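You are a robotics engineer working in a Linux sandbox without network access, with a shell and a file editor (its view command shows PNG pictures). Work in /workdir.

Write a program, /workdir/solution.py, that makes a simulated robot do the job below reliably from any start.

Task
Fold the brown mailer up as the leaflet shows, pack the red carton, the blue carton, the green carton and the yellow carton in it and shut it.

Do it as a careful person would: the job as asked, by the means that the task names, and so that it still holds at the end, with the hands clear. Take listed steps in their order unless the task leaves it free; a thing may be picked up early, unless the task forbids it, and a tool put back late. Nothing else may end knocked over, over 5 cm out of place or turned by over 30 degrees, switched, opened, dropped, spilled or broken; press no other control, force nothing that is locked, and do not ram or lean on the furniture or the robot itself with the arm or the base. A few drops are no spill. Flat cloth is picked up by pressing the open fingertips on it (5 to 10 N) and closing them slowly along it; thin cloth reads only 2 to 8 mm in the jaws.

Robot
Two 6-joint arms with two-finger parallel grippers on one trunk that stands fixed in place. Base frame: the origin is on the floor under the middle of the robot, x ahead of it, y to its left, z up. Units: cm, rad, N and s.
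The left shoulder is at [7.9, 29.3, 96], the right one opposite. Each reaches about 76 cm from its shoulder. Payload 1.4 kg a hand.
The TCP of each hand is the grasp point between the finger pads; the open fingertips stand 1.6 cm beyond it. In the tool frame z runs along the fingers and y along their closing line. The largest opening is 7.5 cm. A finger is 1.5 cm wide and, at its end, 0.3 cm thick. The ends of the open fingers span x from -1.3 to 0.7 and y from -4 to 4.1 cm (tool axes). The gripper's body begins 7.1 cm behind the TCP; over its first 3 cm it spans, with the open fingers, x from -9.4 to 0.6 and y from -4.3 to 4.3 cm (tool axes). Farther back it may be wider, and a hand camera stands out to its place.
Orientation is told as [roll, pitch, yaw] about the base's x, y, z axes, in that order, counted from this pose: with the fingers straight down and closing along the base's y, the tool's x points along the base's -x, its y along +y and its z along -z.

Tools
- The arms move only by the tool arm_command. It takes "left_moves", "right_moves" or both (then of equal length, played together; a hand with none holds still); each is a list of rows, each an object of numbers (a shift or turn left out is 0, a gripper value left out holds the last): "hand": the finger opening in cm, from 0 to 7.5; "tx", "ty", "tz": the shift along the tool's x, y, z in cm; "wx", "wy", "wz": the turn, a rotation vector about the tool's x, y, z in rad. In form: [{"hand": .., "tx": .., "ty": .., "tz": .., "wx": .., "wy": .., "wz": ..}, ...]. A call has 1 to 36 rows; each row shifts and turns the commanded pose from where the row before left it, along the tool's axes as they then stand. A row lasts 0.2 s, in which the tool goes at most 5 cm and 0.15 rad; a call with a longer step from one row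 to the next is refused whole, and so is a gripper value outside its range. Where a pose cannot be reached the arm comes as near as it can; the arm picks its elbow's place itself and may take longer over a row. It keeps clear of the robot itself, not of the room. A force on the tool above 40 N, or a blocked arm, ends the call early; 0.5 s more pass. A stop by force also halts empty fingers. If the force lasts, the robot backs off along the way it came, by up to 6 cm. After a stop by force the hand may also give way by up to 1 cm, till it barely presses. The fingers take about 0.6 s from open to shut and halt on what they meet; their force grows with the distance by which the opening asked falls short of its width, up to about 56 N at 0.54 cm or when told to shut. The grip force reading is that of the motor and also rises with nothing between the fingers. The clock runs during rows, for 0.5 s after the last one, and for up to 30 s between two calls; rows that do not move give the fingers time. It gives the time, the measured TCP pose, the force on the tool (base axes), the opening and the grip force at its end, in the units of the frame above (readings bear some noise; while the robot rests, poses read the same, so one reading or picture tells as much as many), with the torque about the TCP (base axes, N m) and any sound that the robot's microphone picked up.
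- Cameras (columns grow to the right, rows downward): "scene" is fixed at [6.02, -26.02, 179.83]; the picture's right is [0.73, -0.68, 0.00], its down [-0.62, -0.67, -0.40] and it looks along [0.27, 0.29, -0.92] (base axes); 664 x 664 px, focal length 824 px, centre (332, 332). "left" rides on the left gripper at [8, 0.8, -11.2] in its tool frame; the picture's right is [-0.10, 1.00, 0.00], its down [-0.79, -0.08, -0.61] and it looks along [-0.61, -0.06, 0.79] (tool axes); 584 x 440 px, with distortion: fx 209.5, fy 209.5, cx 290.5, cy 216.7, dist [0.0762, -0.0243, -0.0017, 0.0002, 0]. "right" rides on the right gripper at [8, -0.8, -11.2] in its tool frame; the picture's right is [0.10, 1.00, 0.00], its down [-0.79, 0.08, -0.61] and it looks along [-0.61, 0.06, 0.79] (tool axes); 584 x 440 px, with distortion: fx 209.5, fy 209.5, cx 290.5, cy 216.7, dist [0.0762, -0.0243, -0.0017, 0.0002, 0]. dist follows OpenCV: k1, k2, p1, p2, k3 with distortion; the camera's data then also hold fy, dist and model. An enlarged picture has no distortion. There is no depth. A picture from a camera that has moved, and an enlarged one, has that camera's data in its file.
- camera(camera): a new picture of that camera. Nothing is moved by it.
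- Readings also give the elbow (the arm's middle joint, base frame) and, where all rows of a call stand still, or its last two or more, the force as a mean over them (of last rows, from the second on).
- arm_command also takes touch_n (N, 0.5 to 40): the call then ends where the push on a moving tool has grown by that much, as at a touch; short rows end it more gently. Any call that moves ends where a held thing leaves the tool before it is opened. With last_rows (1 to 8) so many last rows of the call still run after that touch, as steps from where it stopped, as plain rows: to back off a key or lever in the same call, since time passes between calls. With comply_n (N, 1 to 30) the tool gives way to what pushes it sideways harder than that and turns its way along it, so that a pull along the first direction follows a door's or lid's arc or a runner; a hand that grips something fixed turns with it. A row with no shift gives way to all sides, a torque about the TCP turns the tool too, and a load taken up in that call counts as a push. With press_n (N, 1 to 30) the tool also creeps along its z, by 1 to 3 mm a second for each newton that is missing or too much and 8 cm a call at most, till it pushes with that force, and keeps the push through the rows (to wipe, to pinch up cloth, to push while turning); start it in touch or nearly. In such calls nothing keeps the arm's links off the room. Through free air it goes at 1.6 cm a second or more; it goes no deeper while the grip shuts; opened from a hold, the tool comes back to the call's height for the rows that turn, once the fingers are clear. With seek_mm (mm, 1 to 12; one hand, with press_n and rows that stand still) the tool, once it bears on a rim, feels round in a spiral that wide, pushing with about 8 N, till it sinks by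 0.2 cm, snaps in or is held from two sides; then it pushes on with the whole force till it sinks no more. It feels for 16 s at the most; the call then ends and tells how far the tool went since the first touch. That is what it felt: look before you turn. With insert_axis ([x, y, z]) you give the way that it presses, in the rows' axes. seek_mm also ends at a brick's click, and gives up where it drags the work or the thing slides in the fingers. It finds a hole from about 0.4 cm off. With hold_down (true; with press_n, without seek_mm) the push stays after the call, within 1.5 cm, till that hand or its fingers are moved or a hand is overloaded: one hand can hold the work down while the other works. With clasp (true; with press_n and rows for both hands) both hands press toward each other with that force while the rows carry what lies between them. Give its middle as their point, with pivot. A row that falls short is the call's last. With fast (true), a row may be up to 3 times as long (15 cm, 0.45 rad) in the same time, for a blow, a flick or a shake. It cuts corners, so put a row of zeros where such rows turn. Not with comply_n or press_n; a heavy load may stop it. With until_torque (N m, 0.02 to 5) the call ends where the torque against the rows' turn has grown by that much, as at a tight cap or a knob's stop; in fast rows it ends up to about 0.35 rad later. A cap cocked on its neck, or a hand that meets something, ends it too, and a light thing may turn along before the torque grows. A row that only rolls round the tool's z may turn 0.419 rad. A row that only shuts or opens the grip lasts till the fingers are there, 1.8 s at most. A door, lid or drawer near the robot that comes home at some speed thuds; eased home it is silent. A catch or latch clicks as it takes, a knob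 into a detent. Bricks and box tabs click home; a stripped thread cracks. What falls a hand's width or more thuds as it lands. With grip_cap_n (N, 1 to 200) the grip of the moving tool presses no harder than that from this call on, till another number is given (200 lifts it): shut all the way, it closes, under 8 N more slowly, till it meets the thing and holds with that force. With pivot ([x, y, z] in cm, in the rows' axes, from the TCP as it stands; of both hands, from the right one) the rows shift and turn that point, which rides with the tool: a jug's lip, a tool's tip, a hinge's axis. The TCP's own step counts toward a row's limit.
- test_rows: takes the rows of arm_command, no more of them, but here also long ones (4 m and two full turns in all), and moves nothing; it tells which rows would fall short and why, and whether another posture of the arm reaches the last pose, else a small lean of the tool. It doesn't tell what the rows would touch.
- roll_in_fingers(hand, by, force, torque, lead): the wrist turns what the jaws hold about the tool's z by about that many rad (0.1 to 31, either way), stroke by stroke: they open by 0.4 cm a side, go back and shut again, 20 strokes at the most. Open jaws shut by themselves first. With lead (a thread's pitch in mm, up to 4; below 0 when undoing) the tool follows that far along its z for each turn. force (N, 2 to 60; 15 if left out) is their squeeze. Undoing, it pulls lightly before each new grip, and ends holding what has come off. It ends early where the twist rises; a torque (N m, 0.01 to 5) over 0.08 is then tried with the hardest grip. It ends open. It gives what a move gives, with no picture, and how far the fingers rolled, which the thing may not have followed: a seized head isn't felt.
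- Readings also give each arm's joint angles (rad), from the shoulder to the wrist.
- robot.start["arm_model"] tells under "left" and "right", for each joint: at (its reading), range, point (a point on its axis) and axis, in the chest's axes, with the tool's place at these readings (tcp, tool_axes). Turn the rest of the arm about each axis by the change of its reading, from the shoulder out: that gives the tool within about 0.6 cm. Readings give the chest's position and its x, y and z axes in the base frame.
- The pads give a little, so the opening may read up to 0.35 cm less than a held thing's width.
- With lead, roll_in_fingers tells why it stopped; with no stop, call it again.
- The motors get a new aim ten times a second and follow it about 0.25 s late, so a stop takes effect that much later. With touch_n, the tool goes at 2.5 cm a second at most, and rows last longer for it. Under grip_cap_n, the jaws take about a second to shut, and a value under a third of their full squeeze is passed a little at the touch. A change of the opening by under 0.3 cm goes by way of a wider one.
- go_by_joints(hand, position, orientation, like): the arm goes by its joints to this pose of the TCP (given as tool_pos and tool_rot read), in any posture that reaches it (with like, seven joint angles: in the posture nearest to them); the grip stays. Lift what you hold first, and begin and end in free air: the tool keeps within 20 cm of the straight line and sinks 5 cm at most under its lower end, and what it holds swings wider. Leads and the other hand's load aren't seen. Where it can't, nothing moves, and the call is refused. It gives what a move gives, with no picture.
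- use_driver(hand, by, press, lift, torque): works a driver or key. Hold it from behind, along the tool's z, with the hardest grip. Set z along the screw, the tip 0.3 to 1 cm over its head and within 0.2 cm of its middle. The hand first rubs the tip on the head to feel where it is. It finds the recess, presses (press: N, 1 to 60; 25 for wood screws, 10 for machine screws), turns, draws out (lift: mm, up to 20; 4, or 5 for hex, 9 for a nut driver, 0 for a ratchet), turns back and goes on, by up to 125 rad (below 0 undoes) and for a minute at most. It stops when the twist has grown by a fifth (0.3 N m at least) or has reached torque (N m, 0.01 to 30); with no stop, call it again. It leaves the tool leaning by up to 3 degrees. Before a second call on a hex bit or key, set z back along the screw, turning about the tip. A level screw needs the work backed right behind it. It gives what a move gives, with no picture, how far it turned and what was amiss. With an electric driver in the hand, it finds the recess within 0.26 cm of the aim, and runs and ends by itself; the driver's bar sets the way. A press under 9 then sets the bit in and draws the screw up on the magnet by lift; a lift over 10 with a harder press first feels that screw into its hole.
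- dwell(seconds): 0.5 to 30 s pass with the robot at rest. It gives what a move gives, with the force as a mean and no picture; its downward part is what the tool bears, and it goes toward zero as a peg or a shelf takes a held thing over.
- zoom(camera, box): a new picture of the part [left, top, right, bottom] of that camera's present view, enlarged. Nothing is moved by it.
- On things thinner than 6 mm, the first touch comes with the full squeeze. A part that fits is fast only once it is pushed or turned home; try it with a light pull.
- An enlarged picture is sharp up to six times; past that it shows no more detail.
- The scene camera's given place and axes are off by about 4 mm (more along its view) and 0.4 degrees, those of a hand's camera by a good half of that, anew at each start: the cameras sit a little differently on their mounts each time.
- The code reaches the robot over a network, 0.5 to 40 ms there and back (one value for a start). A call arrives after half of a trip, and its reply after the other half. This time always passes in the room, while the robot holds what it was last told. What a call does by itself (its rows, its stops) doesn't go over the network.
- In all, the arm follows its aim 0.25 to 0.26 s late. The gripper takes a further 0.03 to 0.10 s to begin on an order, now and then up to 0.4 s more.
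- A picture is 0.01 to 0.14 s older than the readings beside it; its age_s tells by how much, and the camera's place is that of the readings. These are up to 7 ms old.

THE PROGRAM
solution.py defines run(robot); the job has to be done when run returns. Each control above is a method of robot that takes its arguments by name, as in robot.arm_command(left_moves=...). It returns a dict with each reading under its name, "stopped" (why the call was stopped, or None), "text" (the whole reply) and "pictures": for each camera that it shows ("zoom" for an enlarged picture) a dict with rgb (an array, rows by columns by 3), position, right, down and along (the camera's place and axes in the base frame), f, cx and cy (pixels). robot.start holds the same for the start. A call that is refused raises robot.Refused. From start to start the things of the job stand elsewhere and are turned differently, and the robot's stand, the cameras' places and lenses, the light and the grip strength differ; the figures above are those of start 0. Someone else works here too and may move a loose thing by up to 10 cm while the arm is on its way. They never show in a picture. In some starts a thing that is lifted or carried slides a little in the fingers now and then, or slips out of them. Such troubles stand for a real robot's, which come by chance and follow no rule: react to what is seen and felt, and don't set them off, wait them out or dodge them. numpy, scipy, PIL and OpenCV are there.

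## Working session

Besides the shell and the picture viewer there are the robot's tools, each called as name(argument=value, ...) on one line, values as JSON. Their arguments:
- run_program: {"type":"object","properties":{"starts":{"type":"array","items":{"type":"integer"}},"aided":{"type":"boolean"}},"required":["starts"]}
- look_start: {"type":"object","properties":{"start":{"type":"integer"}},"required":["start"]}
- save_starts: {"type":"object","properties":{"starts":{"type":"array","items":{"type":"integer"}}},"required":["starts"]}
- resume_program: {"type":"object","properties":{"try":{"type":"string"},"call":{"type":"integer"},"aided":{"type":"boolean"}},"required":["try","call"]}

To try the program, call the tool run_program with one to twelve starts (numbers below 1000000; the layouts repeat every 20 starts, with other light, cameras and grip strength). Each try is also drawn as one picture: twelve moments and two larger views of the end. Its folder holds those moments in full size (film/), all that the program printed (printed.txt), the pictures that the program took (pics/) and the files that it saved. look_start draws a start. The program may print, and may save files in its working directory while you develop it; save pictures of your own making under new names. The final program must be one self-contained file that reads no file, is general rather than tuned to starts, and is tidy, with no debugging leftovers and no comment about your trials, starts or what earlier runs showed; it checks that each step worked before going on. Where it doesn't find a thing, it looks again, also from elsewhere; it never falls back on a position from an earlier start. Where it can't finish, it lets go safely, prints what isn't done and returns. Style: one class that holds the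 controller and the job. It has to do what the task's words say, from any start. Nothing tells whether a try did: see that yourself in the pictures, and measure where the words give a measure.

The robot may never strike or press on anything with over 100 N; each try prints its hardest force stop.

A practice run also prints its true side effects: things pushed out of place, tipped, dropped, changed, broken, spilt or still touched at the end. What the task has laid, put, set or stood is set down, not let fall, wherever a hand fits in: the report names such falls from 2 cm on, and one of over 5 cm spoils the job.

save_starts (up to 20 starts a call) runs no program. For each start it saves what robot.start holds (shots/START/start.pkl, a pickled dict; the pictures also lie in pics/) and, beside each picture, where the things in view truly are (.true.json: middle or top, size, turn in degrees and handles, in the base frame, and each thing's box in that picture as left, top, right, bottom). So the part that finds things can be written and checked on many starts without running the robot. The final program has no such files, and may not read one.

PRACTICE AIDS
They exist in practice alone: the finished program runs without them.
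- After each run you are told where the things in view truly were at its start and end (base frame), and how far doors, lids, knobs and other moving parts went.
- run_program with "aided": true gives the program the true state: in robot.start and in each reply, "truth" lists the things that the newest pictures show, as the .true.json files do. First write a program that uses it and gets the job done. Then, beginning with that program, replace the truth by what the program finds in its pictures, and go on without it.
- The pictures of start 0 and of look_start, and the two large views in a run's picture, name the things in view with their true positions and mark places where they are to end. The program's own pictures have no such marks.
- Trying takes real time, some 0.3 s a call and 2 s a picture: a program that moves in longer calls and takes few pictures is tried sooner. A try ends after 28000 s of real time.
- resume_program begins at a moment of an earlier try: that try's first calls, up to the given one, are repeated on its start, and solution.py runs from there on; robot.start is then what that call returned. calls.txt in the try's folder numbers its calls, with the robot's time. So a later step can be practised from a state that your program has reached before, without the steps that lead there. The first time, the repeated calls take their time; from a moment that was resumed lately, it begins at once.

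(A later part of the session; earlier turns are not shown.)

```bash
cd /workdir && sed -n 1000,1460p solution.py
```

```text
        def evidence(middle):
            along = middle + np.arange(-LEAFLET / 2, LEAFLET / 2, 0.5)[:, None] * V
            up = middle + 0.5 * U + np.arange(1, 25)[:, None] * (Z + U / 4)
            ends = [3 * abs(contrast(up + s * LEAFLET / 2 * V, 0.5 * V)).clip(0, 0.1) - 0.12 for s in SIDES]
            return sum(edge.filled(0).sum() for edge in (contrast(along, 0.7 * U) - 0.12, *ends))
        x, y = np.meshgrid(self.table[1, 0] + np.arange(-0.5, 16, 0.25), self.box[1] + np.arange(-15, 15, 0.5))
        table = np.dstack([x, y, np.full_like(x, TABLE)])
        rise = np.ma.median(contrast(table - 0.25 * U, 0.5 * U), axis=0).filled(0)
        self.leaflet = max(table[:, np.argmax(rise > 0.2)], key=evidence)[:2]

    def viewpoint(self, s, target, distance, *angles):
        """The waypoint from which a hand's camera looks past the fingers at a point."""
        mirror = vec(1, s, 1)
        R = mirror[:, None] * stance(*angles) * mirror
        return self.to_box(s, target - R @ (distance * vec(-0.25, 0, 0.97) + self.arm[s].lens.p), R)._replace(grip=7.5)

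    def calibrate(self, s):
        """Learns where a hand really is from pictures of the flat blank, taken in many postures."""
        arm, sightings = self.arm[s], []
        target = self.to_base(s, Way(vec(5, 1, 0))).p
        self.park(-s)
        for distance, *angles in POSTURES:
            way = self.viewpoint(s, target, distance, *angles)
            way = next((raised for raised in (way._replace(p=way.p + up * Z) for up in range(0, 13, 2))
                        if raised.p[2] > 8 and self.room(s, raised, None) > 3.5), None)
            if way is None or self.strain(s, way) > 25:
                continue
            self.go(s, way, wait=0.4)
            _, (view,), ((matched, seen),) = fit_edges(
                [self.view(s)], self.state(), 0 * self.state(), (2, 6), (4, 3, 2, 1.4, 1, 0.6, 0.4, 0.4))
            if matched > max(0.85 * seen, 70):
                sightings.append((self.read_joints(s), view.camera))
                arm.fit = fit_arm(arm, sightings)
                self.grey[s] *= table_colour(view, self.state()) ** (1 / len(sightings))
        self.go(s, Way(self.aim(s).p + 6 * Z))
        return len(sightings) >= 9

    def recentre(self):
        """Shifts what the scene camera has given to the distance at which the arms find it, as they know it better."""
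        p = vec(32, 0, TABLE + 4)
        shift = np.mean([true_pose(arm, inverse(arm, p, DOWN, EASY)[0], arm.fit)[0] - p
                         for arm in self.arm.values()], axis=0) * U
        for arm in self.arm.values():
            arm.fit[12:15] -= shift
            arm.aim = arm.aim._replace(p=arm.aim.p - shift)
        self.scene = self.scene._replace(p=self.scene.p - shift)
        self.find_blank()

    def survey(self):
        """Finds the blank, calibrates both hands on it, and finds the cartons."""
        self.find_blank((0.5, 0.5))
        for s in SIDES:
            for _ in range(3):
                before, enough = self.box, self.calibrate(s)
                self.find_blank()
                if enough and np.abs(self.box - before).max() < 0.4:
                    break
                self.arm[s].fit[:] = 0
            else:
                raise RuntimeError(f'the {NAME[s]} hand could not be calibrated')
        self.recentre()
        self.find_cartons()
        self.note_table()
        self.lead = self.lead_hand()
        self.choose_work_place()

    def carton_area(self):
        return self.table + vec(-1, 1)[:, None] * vec(10, 20)

    def find_cartons(self, colours=COLOURS):
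        """Finds cartons with the scene camera; the hands look from several places for those that are hidden."""
        def is_clear(misfit, carton):
            return misfit < 0.15 or misfit < 0.5 and self.is_packed(carton)
        area = self.carton_area()
        best = {colour: self.see_carton(SCENE, colour, self.cartons.get(colour)) for colour in colours}
        for spot, eye in [(None, SCENE), *product((None, vec(0, 3, 0), vec(10, 16, 0), vec(-2, 16, 0)), SIDES)]:
            missing = [colour for colour in colours if not is_clear(*best[colour])]
            if not missing:
                break
            if spot is not None:
                target = vec(max(self.box[0], 35), self.box[1], TABLE) + spot * vec(1, eye, 1)
                self.approach(eye, self.viewpoint(eye, target, 40, -60, 15, 15))
            elif eye != SCENE:
                self.withdraw(eye)
            wide = self.view(eye, corners(vec(*area.mean(0), TABLE), vec(*np.ptp(area, axis=0) / 2, 0)))
            for colour in missing:
                found = self.see_carton(eye, colour, fit_carton(wide, colour, area)[1])
                best[colour] = min(best[colour], found, key=lambda pair: pair[0])
            if spot is not None:
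                self.withdraw(eye)
        for colour, (misfit, carton) in best.items():
            if misfit > 0.7:
                raise RuntimeError(f'the {colour} carton was not found')
            self.cartons[colour] = carton

    def see_carton(self, eye, colour, guess):
        """Takes a close look at where a carton should be.  Gives the misfit and the block that is seen."""
        if guess is None:
            return np.inf, None
        view = self.view(eye, corners(frame(guess.pose)[0] + Z, vec(6, 6, 2)))
        return fit_carton(view, colour, self.carton_area())

    # ------------------------------------------------------------------ holding the mailer

    def press_down(self, s, u, v):
        """Holds the mailer by pressing a part of it on the table."""
        R, p = stance(inward=8), vec(u, v, CARD)
        if self.arm[s].holds == 'base' and np.linalg.norm(self.aim(s).p - p) < 1.2:
            return
        self.withdraw(s)
        self.approach(s, Way(p + 11 * Z + 2 * V, R, 0), Way(p + 3.5 * Z, R))
        self.go(s, Way(p), Way(force=-23 * Z), step=0.6)
        self.arm[s].holds = 'base'

    def pinch(self, s, part):
        """Shuts the fingers and checks that card is between them."""
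        self.arm[s].holds = part
        self.go(s, Way(grip=0), wait=0.6, grip_cap_n=200)
        if not 0.12 < self.width(s) < 0.8:
            raise InterruptedError(f'the fingers missed the {part}')

    def carry(self, s, pose):
        """Slides the pinched mailer to a pose."""
        way = self.aim(s)
        self.box = np.array(pose)
        self.go(s, way, step=0.8, carrying=True)

    def hold_front(self, s, place=None):
        """Holds the mailer by its upright front wall, at the work place or at another."""
        if self.arm[s].holds == 'front' and self.width(s) > 0.12:
            return
        self.free_hands()
        R, hinge = stance(-90, 3, 42), vec(-HALF_U, 2.5, CARD / 2)
        p = arc(hinge, -U, Z, 3.5, self.fold['front'])
        self.approach(s, Way(vec(-6, 14, 12), stance(-70, inward=35), 4), Way(p + 4 * Z, R))
        self.go(s, Way(p), step=1.5)
        self.pinch(s, 'front')
        self.carry(s, self.work if place is None else place)
        self.go(s, Way(force=-12 * Z))
        self.look()

    def lid_grip(self, back, lid, out=0.0):
        """The pinch on the side of the lid, or `out` cm short of it, with the back wall and the lid at these angles."""
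        R = stance(-90, inward=70)
        way = swung(Way(vec(HALF_U, 6.2, 8) - out * R[:, 2], R), BACK_HINGE + WALL * Z, turn(y=-lid))
        return swung(way, BACK_HINGE, turn(y=90 - back))

    def take_lid(self, s):
        """Pinches the upright lid from the side, just above its hinge."""
        angles = self.fold['back'], self.fold['lid']
        self.approach(s, self.lid_grip(*angles, 11)._replace(grip=5))
        self.go(s, self.lid_grip(*angles), step=2)
        self.pinch(s, 'lid')

    def clear_of_leaflet(self, s):
        """The work place, turned away as far as it takes for a wrist to pass between the mailer and the leaflet."""
        return self.work + max(self.work[0] + 24 - self.leaflet[0], 0) * vec(-0.4, 0, 2 * s)

    def hold_lid(self, s, force, place):
        """Holds the mailer at a place by its upright lid, pressed down with some force."""
        if self.arm[s].holds == 'lid' and self.width(s) > 0.12 and self.fold['base'] < 8:
            return
        self.free_hands()
        self.take_lid(s)
        self.carry(s, place)
        self.go(s, Way(force=-force * Z))
        self.look()

    def free_hands(self):
        """Takes both hands off the mailer, and looks how it lies then."""
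        busy = any(self.arm[s].way_out for s in SIDES)
        for s in self.leaving_order():
            self.withdraw(s)
        if busy:
            self.look()

    # ------------------------------------------------------------------ back and front walls

    def pry_ear(self, s, push):
        """Lifts a back ear off the table by the friction of a fingertip pushed against its edge."""
        def at(radius, angle):
            return arc(vec(7.3, EAR_V + 0.25, 0), V, Z, radius, angle)
        self.approach(s, Way(at(EAR + 0.8, 0) + 6 * Z, stance(), 0))
        self.go(s, Way(at(EAR + 0.7, 0) + Z), step=2)
        self.go(s, Way(at(EAR + 0.5, 0)), Way(force=-4.5 * Z), step=0.4)
        self.move({s: [Way(at(EAR, 0), force=vec(0, -min(push, 8), -4.5))],
                   -s: [Way(force=vec(0, -0.35 * push, -24))]}, step=0.4, wait=0.4)
        self.go(s, *[Way(at(EAR, a), force=-np.interp(a, [27, 42], [push, 3.2]) * V)
                     for a in (7, 15, 22, 28, 35, 42)], step=0.35, wait=1)
        self.move({s: [Way(at(EAR + 1, 0) + 3.7 * Z, force=0 * Z)], -s: [Way(force=-23 * Z)]}, step=1)

    def lift_back(self, s, attempt):
        """Starts the back wall's crease by its ear, and draws the blank to its first place by it."""
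        ear = ('back ear', s)
        self.press_down(-s, 6.5 if self.fold['back'] < 6 or self.fold[ear] < 10 else 3.5, 5)
        if self.fold[ear] < 10:
            return self.pry_ear(s, 10.5 + min(attempt, 4) / 2 if self.fold[ear] < 5 else 6)

        def lower_finger(p, R, grip):
            return Way(p - R[:, 1] * grip / 2, R, grip)

        def raised(angle):
            return swung(pinch, BACK_HINGE, turn(y=-angle))
        flat, start = stance(inward=30), max(self.fold['back'], 0)
        pinch = Way(arc(vec(7, EAR_V, CARD / 2), V, Z, 1.5, 60), stance(ahead=-15, inward=30))
        pinch = pinch._replace(R=stance(ahead=self.strain(s, pinch) - 15 - start / 2, inward=30))
        self.go(-s, Way(force=-10 * Z))
        self.approach(s, lower_finger(vec(7, 14.8, 5), flat, 4))
        self.go(s, lower_finger(vec(7, 13.8, 0.35), flat, 4), step=1.5)
        self.go(s, lower_finger(vec(7, 12, 0.35), flat, 4),
                *[lower_finger(*raised(start)[:2], grip) for grip in (4, 3, 2, 1, 0)], step=0.8)
        self.pinch(s, 'ear')
        self.withdraw(-s)
        self.go(s, *map(raised, np.linspace(start + 10, 68, 6)), step=0.6, wait=4, carrying=True)
        self.go(s, *map(raised, (57, 46, 36)), step=0.8, carrying=True)
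        self.fold.update({'back': 32, ear: 55})
        self.box = self.box + vec(0, -1.4, 7) * s
        self.look()
        p, R, _, _ = self.aim(s)
        self.arm[s].way_out = [Way(p - 7 * R[:, 2])]
        self.carry(s, self.first_place(self.work))
        self.fold.update({'back': 29, ear: 32})

    def flatten_ear(self, s):
        """Presses a back ear outward, so that it does not prop the back wall up."""
        ear, back = ('back ear', s), self.fold['back']
        self.press_down(-s, 0, 16.8)
        hinge, inside = arc(BACK_HINGE + EAR_V * V, U, Z, 2.2, back), arc(0, Z, -U, 1, back)
        ways = [Way(arc(hinge, V, inside, 3.6, a)) for a in np.linspace(self.fold[ear] + 35, 0, 4)]
        self.approach(s, Way(ways[0].p + 5 * Z, stance(ahead=back / 2), 0))
        self.go(s, *ways, Way(force=-1.5 * inside), step=1, wait=2)
        self.arm[s].way_out = [Way(ways[-1].p + vec(-2, 4, 5))]
        self.withdraw(s)
        self.fold[ear] = 20

    def crease(self, s, wall, touch, angle):
        """Presses a wall down to an angle, as hard as it takes, and keeps it there while the crease sets.

        `touch` gives the fingertip's waypoint for a distance from the hinge and an angle.
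        """
        end, force, held, reached = END[wall], 5, 0, 137
        for _ in range(13):
            goal = min(reached + 4, angle)
            way = touch(4.6, goal)
            self.go(s, way._replace(force=vec(-end * (0.8 + 0.15 * force), 0, -force)), step=1, wait=1)
            u, _, z = arc(0, end * U, Z, 4.6, goal) + self.tip(s) - way.p
            reached = np.degrees(np.arctan2(z, end * u))
            force = np.clip(force + np.interp(angle - reached, [-3, 0, 4.5], [-9, 0, 7]), 0, 30)
            held += reached > angle - 2
            if held == 4:
                break

    def fold_back(self, s, angle):
        """Folds the back wall far over, so that it springs back to upright."""
        def touch(radius, angle, force=0.0, v=-3, inward=8, ahead=-6):
            normal = arc(0, Z, -U, 1, angle)
            p = arc(BACK_HINGE + v * V, U, Z, radius, angle) + 0.6 * U - CARD / 2 * normal
            return Way(p, stance(0, ahead, inward), 0, force * normal)
        for side in SIDES:
            if self.fold['back ear', side] > 36:
                self.withdraw(side)
                self.flatten_ear(side)
        self.press_down(-s, 0, 16.8)
        self.look()
        start = self.fold['back'] + 0.7 * self.fold['lid'] - 13
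        self.approach(s, touch(17, start + 20, 0, 18, 50, 25), touch(17, start, 0, 13, 50, 28))
        self.go(s, touch(17, start, 0, 5.2, 50, 28), step=2.5)
        self.go(s, *[touch(17, a, 0, 5.2 - a / 60, 50, (110 - a) / 3.3) for a in np.linspace(start, 86, 5)[1:]],
                step=1.5)
        self.arm[s].way_out = [Way(vec(11, 5, 11), stance(inward=25)), Way(vec(10, 19, 13))]
        self.go(s, touch(16, 88, 0, 2, 35, -3), touch(11, 90, 0, -2, 28, -4), step=1.5)
        crank = [touch(9.5, 95, 1, -3, 24, -4), touch(9, 102, 1.8, -3, 18, -3), touch(9, 112, 2, -3, 12, -3),
                 touch(8.5, 122, 2.2), touch(7, 131, 2.5), touch(4.9, 137, 4)]
        self.go(s, *crank, step=1)
        self.crease(s, 'back', touch, angle)
        self.go(s, *[way._replace(force=0 * Z) for way in crank[::-1]], touch(10, 82, 0, 0, 22, 0), step=1.2)
        self.fold.update({'back': 86, ('back ear', LEFT): -25, ('back ear', RIGHT): -25})

    def lift_front(self, s):
        """Starts the front wall's crease.  The other hand tips the mailer back, so that it can be pinched."""
        def grip(slope, angle, out=0):
            hinge = arc(BACK_HINGE + 3.5 * V, -U, Z, 2 * HALF_U, slope)
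            R = stance(-90, 90 - max(angle, 52), 20)
            return Way(arc(hinge, -U, Z, 3.2, angle) - out * R[:, 2], R)
        self.hold_lid(-s, 0, self.clear_of_leaflet(-s))
        self.go(-s, *[self.lid_grip(angle, self.fold['lid']) for angle in (76, 64, 52)], step=0.8, carrying=True)
        self.arm[-s].way_out = [self.lid_grip(52, self.fold['lid'], 11)]
        self.fold.update({'base': 20, 'back': 75})
        self.look()
        slope = self.fold['base']
        start = slope + self.fold['front']
        self.approach(s, Way(vec(-8, 15, 15), stance(-60, 20, 25), 7), grip(slope, start, 4.5))
        self.go(s, grip(slope, start), step=1.2)
        self.pinch(s, 'front')
        self.withdraw(-s)
        self.go(s, grip(slope, 52), grip(slope / 2, 65), grip(7, 77), grip(4, 90), grip(2, 102),
                step=0.8, wait=2.5, carrying=True)
        self.go(s, grip(1, 85), grip(0, 70), grip(0, 58), step=0.9, carrying=True)
        self.arm[s].way_out = [grip(0, 60, 5), Way(vec(-8, 15, 13), stance(-60, 15, 25))]
        self.fold.update({'front': 52, 'base': 0})
        self.carry(s, self.work)

    def fold_front(self, s, angle):
        """Folds the front wall far over, so that it springs back to upright."""
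        def touch(radius, angle, force=0.0):
            normal = arc(0, Z, U, 1, angle)
            p = arc(vec(-HALF_U, -3.5, CARD / 2), -U, Z, radius, angle) - 0.25 * U - CARD / 2 * normal + 0.2 * Z
            return Way(p, stance(-90, np.interp(angle, [55, 100], [20, 10]), 20), 0, force * normal)
        self.press_down(-s, 0, 16.8)
        self.look()
        rest = self.fold['front']
        start = touch(4.6, rest - 20)
        self.approach(s, Way(vec(-8, 14, 13), stance(-60, 15, 25), 0), Way(start.p + vec(0, 2, 6), start.R))
        self.go(s, start, step=2)
        self.go(s, *[touch(4.5, a, min((a - rest) / 12, 3.8)) for a in np.linspace(rest, 135, 5)], step=0.9)
        self.fold['front'] = 133
        self.glance()
        self.crease(s, 'front', touch, angle)
        self.go(s, *[touch(4.6, a) for a in (135, 110, 85, 65)], step=1.2)
        self.fold.update({'front': 86, ('front ear', LEFT): -25, ('front ear', RIGHT): -25})

    # ------------------------------------------------------------------ ears and side walls

    def fold_ear(self, s, wall, angle):
        """Pushes an ear round its hinge with the shut fingers."""
        end, ear = END[wall], (wall + ' ear', s)
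        if wall == 'front':
            self.hold_front(-s)
        else:
            self.hold_lid(-s, 5, self.clear_of_leaflet(s))
        up = arc(0, end * U, Z, 1, self.fold[wall])
        inside = np.cross(up, end * V)
        hinge = vec(end * HALF_U, EAR_V, CARD / 2) + 1.9 * up

        def touch(a):
            p = arc(hinge, V, inside, 3.4, a) - arc(0, inside, -V, 0.5, a)
            if wall == 'front':
                return Way(p, stance(-90, inward=35), 0)
            return Way(p, turn(z=np.interp(a, [-30, 20, 120], [-8, 10, 55])) @ stance(inward=47), 0)

        def push(a):
            return touch(a)._replace(force=arc(0, inside, -V, 1.3, a))
        first = min(self.fold[ear], 60)
        start = touch(max(first - 25, -65))
        self.approach(s, Way(start.p + vec(0, 5, 6), start.R, 0))
        self.go(s, Way(start.p + vec(end, 2.5, 1.5)), start, step=2)
        self.go(s, *map(push, np.linspace(first, angle, 8)), step=1, wait=3)
        self.go(s, touch(110)._replace(force=0 * Z), touch(80), touch(50), step=1.5)
        self.arm[s].way_out = [Way(touch(50).p + vec(0, 4, 5), touch(50).R)]
        self.fold[ear] = 75

    def square_back(self, s):
        """Sets the back wall upright and the lid in line with it, so that a side flap clears both ear and wing."""
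        lid = self.fold['lid']
        self.take_lid(s)
        self.go(s, self.lid_grip(90, lid), self.lid_grip(90, -18 * (lid > 0)), step=0.6, wait=2, carrying=True)
        self.go(s, self.lid_grip(89, 0), step=0.6, carrying=True)
        self.arm[s].way_out = [self.lid_grip(89, 0, 11)]
        self.withdraw(s)
        self.fold.update({'back': 88, 'lid': 0})
        self.look()

    def raise_flap(self, s):
        """Creases a side flap upward.  The other hand lifts the mailer for the fingers to get under it."""
        self.hold_front(-s)
        held = self.aim(-s)
        self.approach(s, Way(vec(FLAP_U, 24, 6), stance(inward=48), 0))
        self.go(-s, Way(force=0 * Z), swung(Way(held.p + 3 * Z, held.R), HALF_V * V, turn(x=-2.5)), step=1)
        self.go(s, Way(vec(FLAP_U, 22.5, 0.7)), Way(vec(FLAP_U, 19, 0.7)), step=1.2)
        self.go(-s, held, Way(force=-12 * Z), step=1)
        self.go(s, *[on_flap(a, a, 1.4) for a in (20, 40, 60, 78, 98)], step=1, wait=2)
        self.go(s, *[on_flap(a, a, 0) for a in (80, 60, 40)], step=1.5)
        self.arm[s].way_out = [Way(vec(FLAP_U, 22, 10))]
        self.fold.update({('outer', s): 48, ('front ear', s): 87, ('back ear', s): 85})

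    def roll_wall(self, s):
        """Rolls the end of a raised side flap over the ears and down into the box."""
        def straddle(wall, end, force):
            inner = on_flap(wall, end, force)
            height = np.interp(end - wall, [55, 105, 165], [4.85, 3, 1.8])
            outer = arc(vec(FLAP_U, HALF_V, CARD / 2), V, Z, height, wall)
            clear = np.interp(end - wall, [55, 80], [1.3, 0.33])
            return pads(inner.p, outer - arc(0, Z, -V, clear, wall), R[:, 2], inner.force * Z)
        for _ in range(2):
            if not 85 < self.fold['back'] < 91.5 - 0.45 * self.fold['lid']:
                self.square_back(s)
        R, rest, curl = stance(ahead=24), self.fold['outer', s], self.fold['top', s] + self.fold['inner', s]
        if curl < 60:
            start = on_flap(rest - 10, rest + curl - 10, 0)
            self.approach(s, start._replace(p=start.p + vec(0, 6, 3)))
            self.go(s, *[on_flap(a, a + curl, 1.4) for a in np.linspace(rest - 10, 95, 4)], step=1)
            self.go(s, on_flap(90, max(120, 95 + curl), 2.3), step=0.7)
        else:
            start = straddle(rest - 8, rest + curl - 25, 0)
            self.approach(s, start._replace(p=start.p - 7 * start.R[:, 2]))
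            self.go(s, start, *[straddle(a, a + curl - 12, 0) for a in np.linspace(rest, 90, 4)], step=1)
        for end in (145, 170, 195, 210, 225, 240, 250):
            if end > 80 + curl:
                self.go(s, straddle(90, end, 2.5), step=0.4)

    def seat_tab(self, s):
        """Squeezes a rolled wall, which brings its tab to the slot, and strokes it downward until the tab clicks."""
        def squeeze(force):
            for lift in (0.1, 0.3, 0.3):
                self.go(s, Way(vec(FLAP_U, 8.5, self.tip(s)[2] + lift), stance(ahead=24), 0, 0 * Z),
                        step=0.3, wait=0.8, grip_cap_n=force)
                if self.width(s) < 1.1:
                    return True
            return False
        self.locking = s
        closed = squeeze(200)
        for force in 4 * (13, 19):
            if s in self.latched or not closed:
                break
            self.go(s, Way(force=0 * Z), Way(grip=1.4), wait=0.4)
            self.go(s, Way(vec(FLAP_U, 8.5, 1.9)), step=0.3)
            closed = squeeze(force)
            for part in (1, 1.6):
                if closed and s not in self.latched:
                    self.go(s, Way(force=-part * force * Z), wait=0.6)
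        self.go(s, Way(force=0 * Z))
        self.go(s, Way(grip=3), wait=0.4, grip_cap_n=200)
        self.fold.update({('outer', s): 90, ('top', s): 80, ('inner', s): 99,
                          ('front ear', s): 90, ('back ear', s): 90})

    def lock_side(self, s):
        """Rolls a side wall, unless that is done, and locks it."""
        self.hold_front(-s)
        ways = [Way(vec(-4, 18, 14), stance(ahead=24), 4), Way(vec(-4.6, 8.2, 10), stance(ahead=24))]
        if self.fold['top', s] + self.fold['inner', s] < 155:
            self.roll_wall(s)
        else:
            self.approach(s, *ways)
            self.go(s, Way(vec(FLAP_U, 8, 2.2)), step=1.2)
        self.seat_tab(s)
        self.arm[s].way_out = ways[::-1]

    # ------------------------------------------------------------------ cartons

    def obstacles(self, but):
        """Blocks that a hand must keep out of: robot, leaflet, mailer and all cartons but one."""
        x, y = self.leaflet
        blocks = [BEAM] + [Block(vec(x + 10 + z / 4, y, 0), vec(20, LEAFLET + 1, z + 5)) for z in range(0, 30, 5)]
        blocks += [carton for colour, carton in self.cartons.items() if colour != but]
        if self.fold['back'] > 45:
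            lid = self.box + self.on_lid(self.fold['lid'])[0] * vec(cos(self.box[2]), sin(self.box[2]), 0)
            blocks += [Block(self.box, vec(11.5, 19, 6.3))]
            blocks += [Block(lid, vec(2.5, 25.5, 15)), Block(lid, vec(3.5, 16, 21))]
        return blocks

    def room(self, s, way, colour):
        """How far a hand at a waypoint, with its load and its wrist's motor, is from everything but one carton."""
        p, R, grip, _ = self.to_base(s, way)
        load = corners(0, vec(CARTON[0], grip, CARTON[2]) / 2 * (self.arm[s].holds in COLOURS))
        motor = corners(R @ vec(-4.4, 0, -19) + 6.2 * unit(U - R[0, 2] * R[:, 2]), 2.5)
        points = p + np.r_[hand_points(grip) @ R.T, load @ R.T, motor]
        return min(gap(points, block) for block in self.obstacles(colour))

    def route(self, s, start, goal, colour):
        """Waypoints that take a hand to a goal, round the side of the mailer if need be, and the room they leave."""
```

```bash
cd /workdir && sed -n 1460,1920p solution.py
```

```text
        """Waypoints that take a hand to a goal, round the side of the mailer if need be, and the room they leave."""
        def room(ways):
            return min(self.room(s, between(a, b, part), colour)
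                       for a, b in zip([start] + ways, ways) for part in (0.2, 0.4, 0.6, 0.8, 1))

        def aside(way, v):
            return way._replace(p=vec(way.p[0], max(way.p[1], v), way.p[2]))
        routes = [[goal]] + [[aside(start, v), aside(goal, v), goal] for v in (17, 20, 23, 26)]
        return max(((ways, min(room(ways), 0.8)) for ways in routes), key=lambda pair: pair[1])

    def can_reach(self, s, way, colour, strain):
        """Whether a hand gets to a waypoint at a carton without winding up its wrist, touching or straining."""
        x, y, _ = self.to_base(s, way).R[:, 1]
        return (-165 < np.degrees(np.arctan2(-s * x, y)) < 80 and self.room(s, way, colour) > 0.3
                and self.strain(s, way) < strain
                and self.route(s, self.lookout(s), way._replace(p=way.p + 5 * Z), colour)[1] > 0)

    def grasp(self, s, colour, carton, packing):
        """The best grasp by which a hand can take a carton, if there is one.  Only some will do for packing."""
        middle = self.to_box(s, frame(carton.pose)[0]).p + max(carton.size[2] - 1.15, 0.8) * Z
        yaw = s * (carton.pose[2] - self.box[2])
        if packing:
            choices = product((0,), (0,), (20, 12, 28, 35), (0, 180))
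        else:
            choices = product((0, 15, -15), (0, 12, -12, 24, -24), (15, 30, 0, 40, 46, -15), (0, 180, 90, 270))
        for roll, skew, lean, side in choices:
            across = carton.size[0 if side % 180 else 1]
            if across > 6 and (roll or abs(skew) > 15):
                continue
            R = turn(z=yaw + side + skew) @ stance(0, lean, roll)
            for grip in (min(across + 2.6, 7.5), across + 1.2):
                way = Way(middle + abs(sin(roll)) * Z, R, grip)
                if self.can_reach(s, way, colour, 2 if packing else 5):
                    return way
        return None

    def pick(self, s, colour, grasp):
        """Grasps a carton where the hand's own camera shows it, and lifts it a little."""
        if grasp.p[1] < 0:
            self.park(-s)
        self.approach(s, *self.route(s, self.lookout(s), grasp._replace(p=grasp.p + 5 * Z), colour)[0])
        self.go(s, Way(), wait=0.6)
        misfit, seen = self.see_carton(s, colour, self.cartons[colour])
        if misfit < 0.2:
            moved = seen.pose - self.cartons[colour].pose
            if np.linalg.norm(moved[:2]) > (3 if colour == self.confirmed else 1.8) or abs(sin(moved[2])) > 0.2:
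                raise InterruptedError(f'the {colour} carton is not where it was')
            grasp = grasp._replace(p=self.to_box(s, frame(seen.pose)[0]).p + grasp.p[2] * Z)
        elif colour != self.confirmed:
            raise InterruptedError(f'the hand does not see the {colour} carton clearly')
        self.go(s, Way(grasp.p + 2.5 * Z), grasp, step=1.3)
        self.go(s, Way(grip=0), wait=0.8, grip_cap_n=25)
        if self.width(s) < 1.5:
            raise InterruptedError(f'the fingers missed the {colour} carton')
        self.arm[s].holds = colour
        lifted = Way(grasp.p + 3 * Z, grasp.R, self.width(s))
        self.go(s, Way(lifted.p), step=1.2, carrying=True)
        return lifted

    def bring(self, s, colour, start, goal, *onward):
        """Carries a carton low over the table to a goal, and on through further waypoints."""
        if goal.p[1] < 0:
            self.park(-s)
        ways = *self.route(s, start, goal._replace(grip=start.grip), colour)[0], *onward
        self.go(s, *[Way(way.p, way.R) for way in ways], step=2.5, carrying=True)

    def put_down(self, s, way):
        """Sets the held carton down, on whatever it meets first, and opens the fingers a little."""
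        with suppress(InterruptedError):
            self.go(s, Way(way.p, way.R), step=0.5, carrying=True, touch_n=20)
        self.go(s, Way(grip=min(self.width(s) + 0.85, 7.5)), wait=0.4, grip_cap_n=200)
        self.arm[s].holds, self.arm[s].trail = None, []

    def shift_carton(self, colour, spots):
        """Moves a carton to the first of some spots where it can be picked up well for packing."""
        carton = self.cartons[colour]
        for s in self.hands_for(colour):
            grasp = self.grasp(s, colour, carton, False)
            for spot, spin in product(spots if grasp else (), (0, -30, 30, -60, 60, -90, 90)):
                there = Block(vec(*spot, carton.pose[2] + s * spin), carton.size)
                place = Way(self.to_box(s, frame(there.pose)[0]).p + (grasp.p[2] + 0.1) * Z,
                            turn(z=spin) @ grasp.R, grasp.grip)
                if (min(gap(block_points(there), block) for block in self.obstacles(colour)) > 1
                        and self.can_reach(s, place, colour, 3) and self.grasp(s, colour, there, True)):
                    self.bring(s, colour, self.pick(s, colour, grasp), place._replace(p=place.p + 3 * Z))
                    self.arm[s].way_out = [Way(place.p + 7 * Z)]
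                    self.put_down(s, place)
                    self.cartons[colour] = there
                    return True
        return False

    def hands_for(self, colour):
        """Both hands, the one on a carton's side of the mailer first."""
        return SIDES if self.to_box(LEFT, frame(self.cartons[colour].pose)[0]).p[1] > 0 else SIDES[::-1]

    def first_place(self, work):
        """Where the back wall is raised: short of the work place, and askew, if the leaflet leaves the hand no room."""
        x = np.clip(self.leaflet[0] - 27.5, 32, work[0])
        return vec(x, work[1], np.copysign(4 * max(x + 27.5 - self.leaflet[0], 0), self.box[2]))

    def in_the_way(self, block, work):
        """Whether the blank would meet a block on its way to a work place, or the hands there."""
        points = block_points(block)
        first = self.first_place(work)
        poses = (self.box + first) / 2, first, (first + work) / 2, work
        blocks = [Block(pose, size) for pose in poses for size in (vec(10.6, 41.2, 3), vec(19, 26.5, 3))]
        by_ear = self.to_base(self.lead, Way(vec(8.2, 14.4, 0))).p
        blocks += [Block(work, vec(7, 45, 3)), Block(vec(*by_ear[:2], self.box[2]), vec(5.5, 4, 3))]
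        return min(gap(points, other) for other in blocks) < 0.5

    def choose_work_place(self):
        """Picks where to fold: well on the table, square to the robot and, if possible, clear of the cartons."""
        nearest = max(37.0, self.box[0] - 4.5)
        places = [vec(min(x, self.leaflet[0] - 19), y, 0) for x in (nearest, nearest + 1.5)
                  for y in np.linspace(self.table[0, 1] + 17.5, self.table[1, 1] - 17.5, 15)]
        self.work = min(places, key=lambda place: place[0] + 0.05 * place[1] ** 2 + 0.1 * abs(place[1] - self.box[1])
                        + 4 * sum(self.in_the_way(carton, place) for carton in self.cartons.values()))

    def clear_away(self, colour):
        """Moves a carton out of the work place, to the nearest free spot."""
        carton, (origin, axes) = self.cartons[colour], frame(self.box)
        blank = [(origin + panel.outline @ axes.T)[:, :2].astype('f4') for panel in PANELS.values()]
        spots = [vec(x, y) for x, y in product(*[np.arange(low + 2.5, high - 2.4, 1.0) for low, high in self.table.T])
                 if max(cv2.pointPolygonTest(outline, (x, y), True) for outline in blank) < -4
                 and not self.in_the_way(Block(vec(x, y, 0), vec(7.5, 7.5, 2)), self.work)]
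        return self.shift_carton(colour, sorted(spots, key=lambda spot: np.linalg.norm(spot - carton.pose[:2]))[:60])

    def is_packed(self, carton):
        u, v, _ = self.to_box(LEFT, frame(carton.pose)[0]).p
        return abs(u) < 4.8 and abs(v) < 7.5

    def pack(self, colour):
        """Puts a carton in the next free quarter of the box, if it lies well for that."""
        carton = self.cartons[colour]
        for s in self.hands_for(colour):
            grasp = self.grasp(s, colour, carton, True)
            if grasp:
                break
        else:
            return False
        slots = [(2.2, 3.65, 16), (-1.8, 3.65, 2), (2.2, -3.65, 16), (-1.8, -3.65, 2)]
        for other, block in self.cartons.items():
            if self.is_packed(block):
                taken = self.slots.get(other, self.to_box(LEFT, frame(block.pose)[0]).p[:2]) * (1, s)
                slots.remove(min(slots, key=lambda slot: np.linalg.norm((taken - slot[:2]) * (1, 2))))
        u, v, ahead = slots[0]
        lean = np.degrees(np.arccos(-grasp.R[2, 2]))
        level, R, low = stance(-90, 0, lean), stance(-90, ahead, lean), grasp.p[2]
        beside, over = Way(vec(-1.5, 15.5, low + 7.3), level), Way(vec(min(u, -0.3), v, low + 7.3), R)
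        lifted = self.pick(s, colour, grasp)
        self.look()
        self.bring(s, colour, lifted, Way(vec(-1.5, 16.5, low + 3), level), beside, over)
        self.arm[s].way_out = [Way(vec(u, v, low) + 4 * turn(y=-ahead) @ Z), over, beside]
        self.settle(s, Way(vec(u - 0.03 * ahead, v, low + 2.9)), step=1.2, carrying=True)
        self.put_down(s, Way(vec(u, v, low + CARD + 0.35), R))
        self.slots[colour] = vec(u, s * v)
        self.cartons[colour] = Block(vec(*self.to_base(s, Way(vec(u, v, 0))).p[:2], self.box[2] + 90), carton.size)
        return True

    def fetch(self, colour):
        """Brings a carton beside the box, if it can be reached."""
        s = self.hands_for(colour)[0]
        return self.shift_carton(colour, [self.to_base(s, Way(vec(u, v, 0))).p[:2]
                                          for v in (16, 18) for u in (0, -3, 3, 12)])

    def make_way(self, colour):
        """Slides the box as little as it takes for a hand to reach a carton, if that helps."""
        def clearance(place):
            return min(gap(block_points(carton), Block(place, vec(11, 18.5, 3)))
                       for carton in self.cartons.values() if not self.is_packed(carton))

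        def helps(place):
            trial = copy(self)
            trial.box = place
            return (self.table[0, 1] + 13 < place[1] < self.table[1, 1] - 13
                    and place[0] > max(self.table[0, 0] + 7, 30)
                    and min(clearance(place), clearance((self.box + place) / 2)) > min(clearance(self.box), 0.5)
                    and any(trial.grasp(s, colour, self.cartons[colour], False) for s in SIDES))
        shifts = sorted(product((-6, -3, 0, 3), (-8, -4, 0, 4, 8), (0,)), key=np.linalg.norm)[1:]
        place = next(filter(helps, self.box * (U + V) + shifts), None)
        if place is None:
            return False
        self.hold_front(self.near_hand(), place)
        self.free_hands()
        self.find_cartons()
        return True

    # ------------------------------------------------------------------ the lid

    def lid_frame(self, angle):
        """The lid's hinge, the way along the lid from it, and the lid's inward normal."""
        slope = self.fold['back'] + angle
        return arc(BACK_HINGE, U, Z, WALL, self.fold['back']), arc(0, U, Z, 1, slope), arc(0, Z, -U, 1, slope)

    def curl(self, s, hinge, out, inside, R, radius, force, start, angle):
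        """Folds a flap of the lid: one fingertip goes round with it, the other stays behind the lid."""
        def touch(a, push=0.0):
            give = np.interp(a, [0, 20, 100, 150], [0, 0.7, 0.7, 0]) * inside
            tip = arc(give, out, inside, radius, a) - arc(0, inside, -out, CARD / 2 + 0.35 * max(cos(a), 0), a)
            grip = max(tip @ inside + np.interp(a, [90, 130], [0.7, 0.2]), 0)
            along = cos(a) * np.interp(a, [110, 140], [1, 0.3]) * inside - sin(a) * out
            return Way(hinge + tip - grip / 2 * inside, R, grip, push * along)
        self.go(s, Way(hinge + radius * out - 3.3 * inside, R, 0), step=2.5)
        extra = 0
        for a in (0, 16, 32, 48, 64):
            self.go(s, touch(a, (force + extra) * (a >= start)), step=0.8)
            while extra < 3 and a >= start and (touch(a).p - self.tip(s)) @ inside > 0.5:
                extra += 0.75
                self.go(s, touch(a, force + extra))
        self.go(s, *[touch(a, force) for a in np.linspace(80, angle, 4)], step=0.8, wait=4)
        self.go(s, *[touch(a) for a in np.linspace(angle, 45, 5)[1:]], step=1.5)
        self.arm[s].way_out.insert(0, Way(touch(45).p + 4 * out, R))

    def fold_tuck(self, s, angle):
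        self.hold_lid(-s, 8, self.work)
        hinge, along, inside = self.lid_frame(self.fold['lid'])
        hinge = hinge + LID * along + 2 * V
        R = stance(-90, 90 - self.fold['back'] - self.fold['lid'], 25)
        self.approach(s, Way(vec(5, 18, 21), R, 0), Way(hinge + 7 * along - 3.3 * inside + 4 * V, R))
        self.curl(s, hinge, along, inside, R, 3.6, 4.2, self.fold['tuck'], angle)
        self.fold['tuck'] = 60

    def fold_wing(self, s, angle):
        self.hold_front(-s)
        self.fold['back'] = 89
        hinge, along, inside = self.lid_frame(self.fold['lid'])
        hinge = hinge + 4 * along + WING_V * V
        R = stance(-90, 90 - self.fold['back'] - self.fold['lid'], 72)
        self.approach(s, Way(hinge + 9 * V - 3.3 * inside + Z, R, 0))
        self.curl(s, hinge, V, inside, R, 3.1, 2.5, self.fold['wing', s], angle)
        self.fold['wing', s] = 93

    def on_lid(self, angle, radius=6.5):
        """The place of a fingertip on the outside of the lid."""
        hinge, along, inside = self.lid_frame(angle)
        return hinge + radius * along - 0.25 * inside - 1.5 * V

    def astride(self, lid, tuck, radii, force):
        """The waypoint with one fingertip on the lid and one on the tuck, at some distances from their hinges."""
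        hinge, along, inside = self.lid_frame(lid)
        on_tuck = arc(hinge + LID * along - 1.5 * V, along, inside, radii[1], tuck) - arc(0, inside, -along, 0.25, tuck)
        return pads(on_tuck, self.on_lid(lid, radii[0]), stance(inward=25)[:, 2], force)

    def lower_lid(self, s):
        """Creases the lid's hinge by bearing down on its far edge, so that the box does not slide."""
        def on_edge(lid):
            return self.astride(lid, np.interp(lid, [10, 50], [102, 76]), (9.2, 2.3), -1.6 / sin(max(lid, 15)) * Z)
        if np.linalg.norm((self.box - self.work)[:2]) > 2:
            self.hold_front(-s)
        self.free_hands()
        place, rest = self.box, self.fold['lid']
        p, R, _, _ = on_edge(rest)
        self.approach(s, Way(vec(p[0], 16, p[2] + 6), R, 3.9), Way(p + 4.5 * Z))
        self.go(s, Way(p, force=-3 * Z), on_edge(rest), step=0.5)
        self.fold.update({'back': 90, 'lid': 22, 'tuck': 100})
        self.arm[s].way_out = [Way(vec(-1, -1.5, 19), grip=5), Way(vec(0, 16, 19))]
        self.go(s, on_edge(rest / 2 + 11), on_edge(22), step=0.6)
        self.look()
        if np.linalg.norm((self.box - place)[:2]) > 1.8:
            raise InterruptedError('the box slides instead')
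        self.fold.update({'back': 90, 'lid': 31, 'tuck': 65})
        self.go(s, *map(on_edge, (32, 42, 52)), step=0.6, wait=3)

    def tuck_in(self, s):
        """Brings the lid down between two fingertips, one of which bends the tuck in behind the front wall.

        The lid is first pressed until it resists, or it would yield in place of the tuck.
        The other hand backs the box meanwhile.
        """
        def on_both(lid, tuck, radius):
            _, along, inside = self.lid_frame(lid)
            push, spring = np.clip((tuck - 58) / 12, 0, 4.2), min(0.45 * (lid - rest), 15.5)
            force = arc(0, inside, -along, push, tuck) + (spring - push * (3.1 + LID * cos(tuck))) / 6.5 * inside
            return self.astride(lid, tuck, (6.5, radius), force)

        def on_lid_alone(lid, u, z, force):
            return pads(vec(u, -1.5, z), self.on_lid(lid), stance(inward=25)[:, 2], -force * Z)
        self.free_hands()
        behind, backing = 8.5 + 15 * cos(min(self.fold['back'], 90)), vec(HALF_U + 0.85, 0, 2.2)
        self.approach(-s, Way(vec(behind, 17, 10), stance(inward=58), 0), Way(vec(behind, 0, 2.2)))
        self.go(-s, Way(backing), step=0.8)
        rest, bent, trim = min(self.fold['back'] + self.fold['lid'] - 90, 52), self.fold['tuck'], np.zeros(3)
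        self.fold['back'] = 90
        start = on_both(rest, bent, 3.2)
        start = swung(start, start.p - start.grip / 2 * start.R[:, 1], turn(y=-20))
        self.approach(s, Way(vec(start.p[0], 16, start.p[2] + 6), start.R, start.grip), Way(start.p + 5 * Z))
        self.go(s, Way(start.p), step=1.2)
        for lid, tuck, radius in ((40, bent, 3.6), (48, bent + 4, 3.8), (48, 82, 3.8), (48, 94, 3.8), (48, 103, 3.7),
                                  (50, 109, 3.5), (55, 110, 3.1), (61, 110, 2.8), (67, 109, 2.8)):
            way = on_both(max(lid, rest), tuck, radius)
            self.arm[s].holds, self.arm[s].way_out = 'tuck', [Way(way.p + 9 * Z, grip=7.5), Way(way.p + vec(0, 18, 10))]
            for _ in range(3):
                self.move({s: [way._replace(force=way.force + trim)],
                           -s: [Way(backing, force=-max(way.force[0] + trim[0] - 1.5, 0) * U)]}, step=0.6)
                miss = (way.p - self.tip(s)) * (U + Z) + max(self.tip(-s)[0] - backing[0], 0) * U
                trim = np.clip(trim + 1.8 * miss, -2.5, 2.5)
                if np.linalg.norm(miss) < 0.2:
                    break
        self.move({s: [on_lid_alone(73, -5.6, 6.8, 2.5)], -s: [Way(backing, force=0 * Z)]}, step=0.3)
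        self.go(s, on_lid_alone(79, -6.8, 7.5, 3), on_lid_alone(88, -7, 7.5, 4), step=0.6, wait=3)
        self.fold.update({'lid': 88, 'tuck': 90})

    def press_lid(self, s):
        """Presses the tucked-in lid home."""
        self.free_hands()
        R = stance(inward=10)
        self.approach(s, Way(vec(-2, 16, 16), R, 0), Way(vec(-2, -1.5, 14)))
        self.go(s, Way(self.on_lid(62, 8)), step=1.5)
        self.go(s, Way(self.on_lid(90, 8), force=-3 * Z), Way(force=-8 * Z), step=0.6, wait=5)
        self.fold.update({'lid': 90, 'tuck': 90})

    # ------------------------------------------------------------------ the job

    def recover(self):
        """Lets go and takes both hands clear, from wherever trouble has left them."""
        for s in self.leaving_order():
            self.escape(s)

    def until(self, what, done, action, s, *hinges, tries=4):
        """Repeats an action of one hand until a look at some hinges shows that it has worked."""
        for attempt in range(tries):
            if done():
                return
            try:
                action(attempt)
                self.withdraw(s)
            except InterruptedError as trouble:
                print(f'{what}: {trouble}')
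                self.recover()
            self.look(*hinges)
        if not done():
            raise RuntimeError(f'{what} did not work')

    def set_crease(self, s, hinge, action, angle, least, wanted, most):
        """Bends a hinge to an angle, and farther each time, until it comes to rest at `least` or more."""
        def bend(attempt):
            nonlocal angle
            if attempt and self.fold[hinge] > least - 25:
                angle = min(angle + (wanted - self.fold[hinge]) / 0.62, most)
            action(angle)
        name = hinge if isinstance(hinge, str) else f'{NAME[hinge[1]]} {hinge[0]}'
        self.until(f'folding the {name}', lambda: self.fold[hinge] >= least, bend, s, hinge)

    def handle_carton(self, colour, action):
        """Does something with a carton and looks where it lies then.  Gives False if it is out of reach."""
        before = self.cartons[colour].pose
        try:
            if not action(colour):
                return False
            self.free_hands()
            self.find_cartons([colour])
        except InterruptedError as trouble:
            print(f'moving the {colour} carton: {trouble}')
            self.recover()
            self.look()
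            self.find_cartons()
        self.confirmed = colour if np.linalg.norm((self.cartons[colour].pose - before)[:2]) < 1 else None
        return True

    def make_room(self):
        self.free_hands()
        for colour in 5 * COLOURS:
            if self.in_the_way(self.cartons[colour], self.work):
                self.handle_carton(colour, self.clear_away)

    def near_hand(self):
        """The hand toward which the mailer lies or is turned."""
        return LEFT if self.box[1] + 3 * self.box[2] > 0 else RIGHT

    def lead_hand(self):
        """The hand that gets at its back ear more easily."""
        def cost(s):
            pry = Way(vec(7.3, 15.5, 0.3), stance(inward=15), 4)
            return self.strain(s, pry) + self.to_base(s, pry).p[0] / 5 - 5 * min(self.room(s, pry, None), 1)
        return min(SIDES, key=cost)

    def raise_back(self):
        s = self.lead
        self.until('lifting the back wall', lambda: self.fold['back'] > 22,
                   lambda attempt: self.lift_back(s, attempt), s, 'back', ('back ear', s), tries=12)
        s = self.near_hand()
        self.set_crease(s, 'back', lambda angle: self.fold_back(s, angle), 151, 84.5, 88, 162)

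    def raise_front(self):
        s = self.near_hand()
        self.until('lifting the front wall', lambda: self.fold['front'] > 30, lambda _: self.lift_front(s), s, 'front')
        s = self.near_hand()
        self.set_crease(s, 'front', lambda angle: self.fold_front(s, angle), 148, 84, 88, 162)

    def fold_ears(self):
        for s, wall in product(SIDES, END):
            self.set_crease(s, (wall + ' ear', s), lambda angle: self.fold_ear(s, wall, angle),
                            140 + 5 * END[wall], 60, 78, 160)

    def fold_sides(self):
        for s in SIDES[::-1]:
            self.until(f'raising the {NAME[s]} wall', lambda: self.fold['outer', s] > 25, lambda _: self.raise_flap(s),
                       s, ('outer', s))
            self.until(f'locking the {NAME[s]} wall', lambda: s in self.latched, lambda _: self.lock_side(s),
                       s, ('outer', s), ('top', s), ('inner', s), tries=6)

    def pack_cartons(self):
        self.free_hands()
        self.find_cartons()
        for _ in range(24):
            waiting = [colour for colour in COLOURS if not self.is_packed(self.cartons[colour])]
            if not waiting:
                return
            if not any(self.handle_carton(colour, action)
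                       for colour in waiting for action in (self.pack, self.fetch, self.make_way)):
                raise RuntimeError(f'the {waiting[0]} carton cannot be reached')
        raise RuntimeError('the cartons could not all be packed')

    def fold_flaps(self):
        self.work[0] = min(self.work[0], self.leaflet[0] - 22)
        self.set_crease(LEFT, 'tuck', lambda angle: self.fold_tuck(LEFT, angle), 96, 50, 58, 108)
        for s in SIDES:
            self.set_crease(s, ('wing', s), lambda angle: self.fold_wing(s, angle), 163, 85, 93, 170)

    def shut(self):
        s = self.near_hand()
        self.until('lowering the lid', lambda: self.fold['lid'] > 18, lambda _: self.lower_lid(s), s, 'lid', 'tuck')
        self.until('tucking the lid in', lambda: self.fold['lid'] > 62, lambda _: self.tuck_in(s),
                   s, 'lid', 'tuck', tries=6)
        self.press_lid(s)
        self.withdraw(s)
        self.look('lid', 'tuck')
        if self.fold['lid'] < 86:
            raise InterruptedError('the lid has sprung open')

    def steps(self):
        return [('find the mailer and the cartons', self.survey), ('make room', self.make_room),
                ('raise the back wall', self.raise_back), ('raise the front wall', self.raise_front),
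                ('fold the ears in', self.fold_ears), ('lock the side walls', self.fold_sides),
                ('pack the cartons', self.pack_cartons), ('fold the wings and the tuck', self.fold_flaps),
                ('shut the lid', self.shut)]

    def run(self):
        steps, setbacks = self.steps(), 0
        while steps and setbacks < 6:
            try:
                if setbacks:
                    self.recover()
                steps[0][1]()
                steps, setbacks = steps[1:], 0
            except (InterruptedError, self.robot.Refused) as trouble:
                print(f'{steps[0][0]}: {trouble}')
                setbacks += 1
            except RuntimeError as trouble:
                print(f'Giving up: {trouble}.')
                break
        with suppress(RuntimeError, self.robot.Refused):
            self.recover()
        undone = ', '.join(name for name, _ in steps)
        print(f'Not done: {undone}.' if undone else 'The mailer is folded, packed and shut.')


def run(robot):
    MailerJob(robot).run()
```

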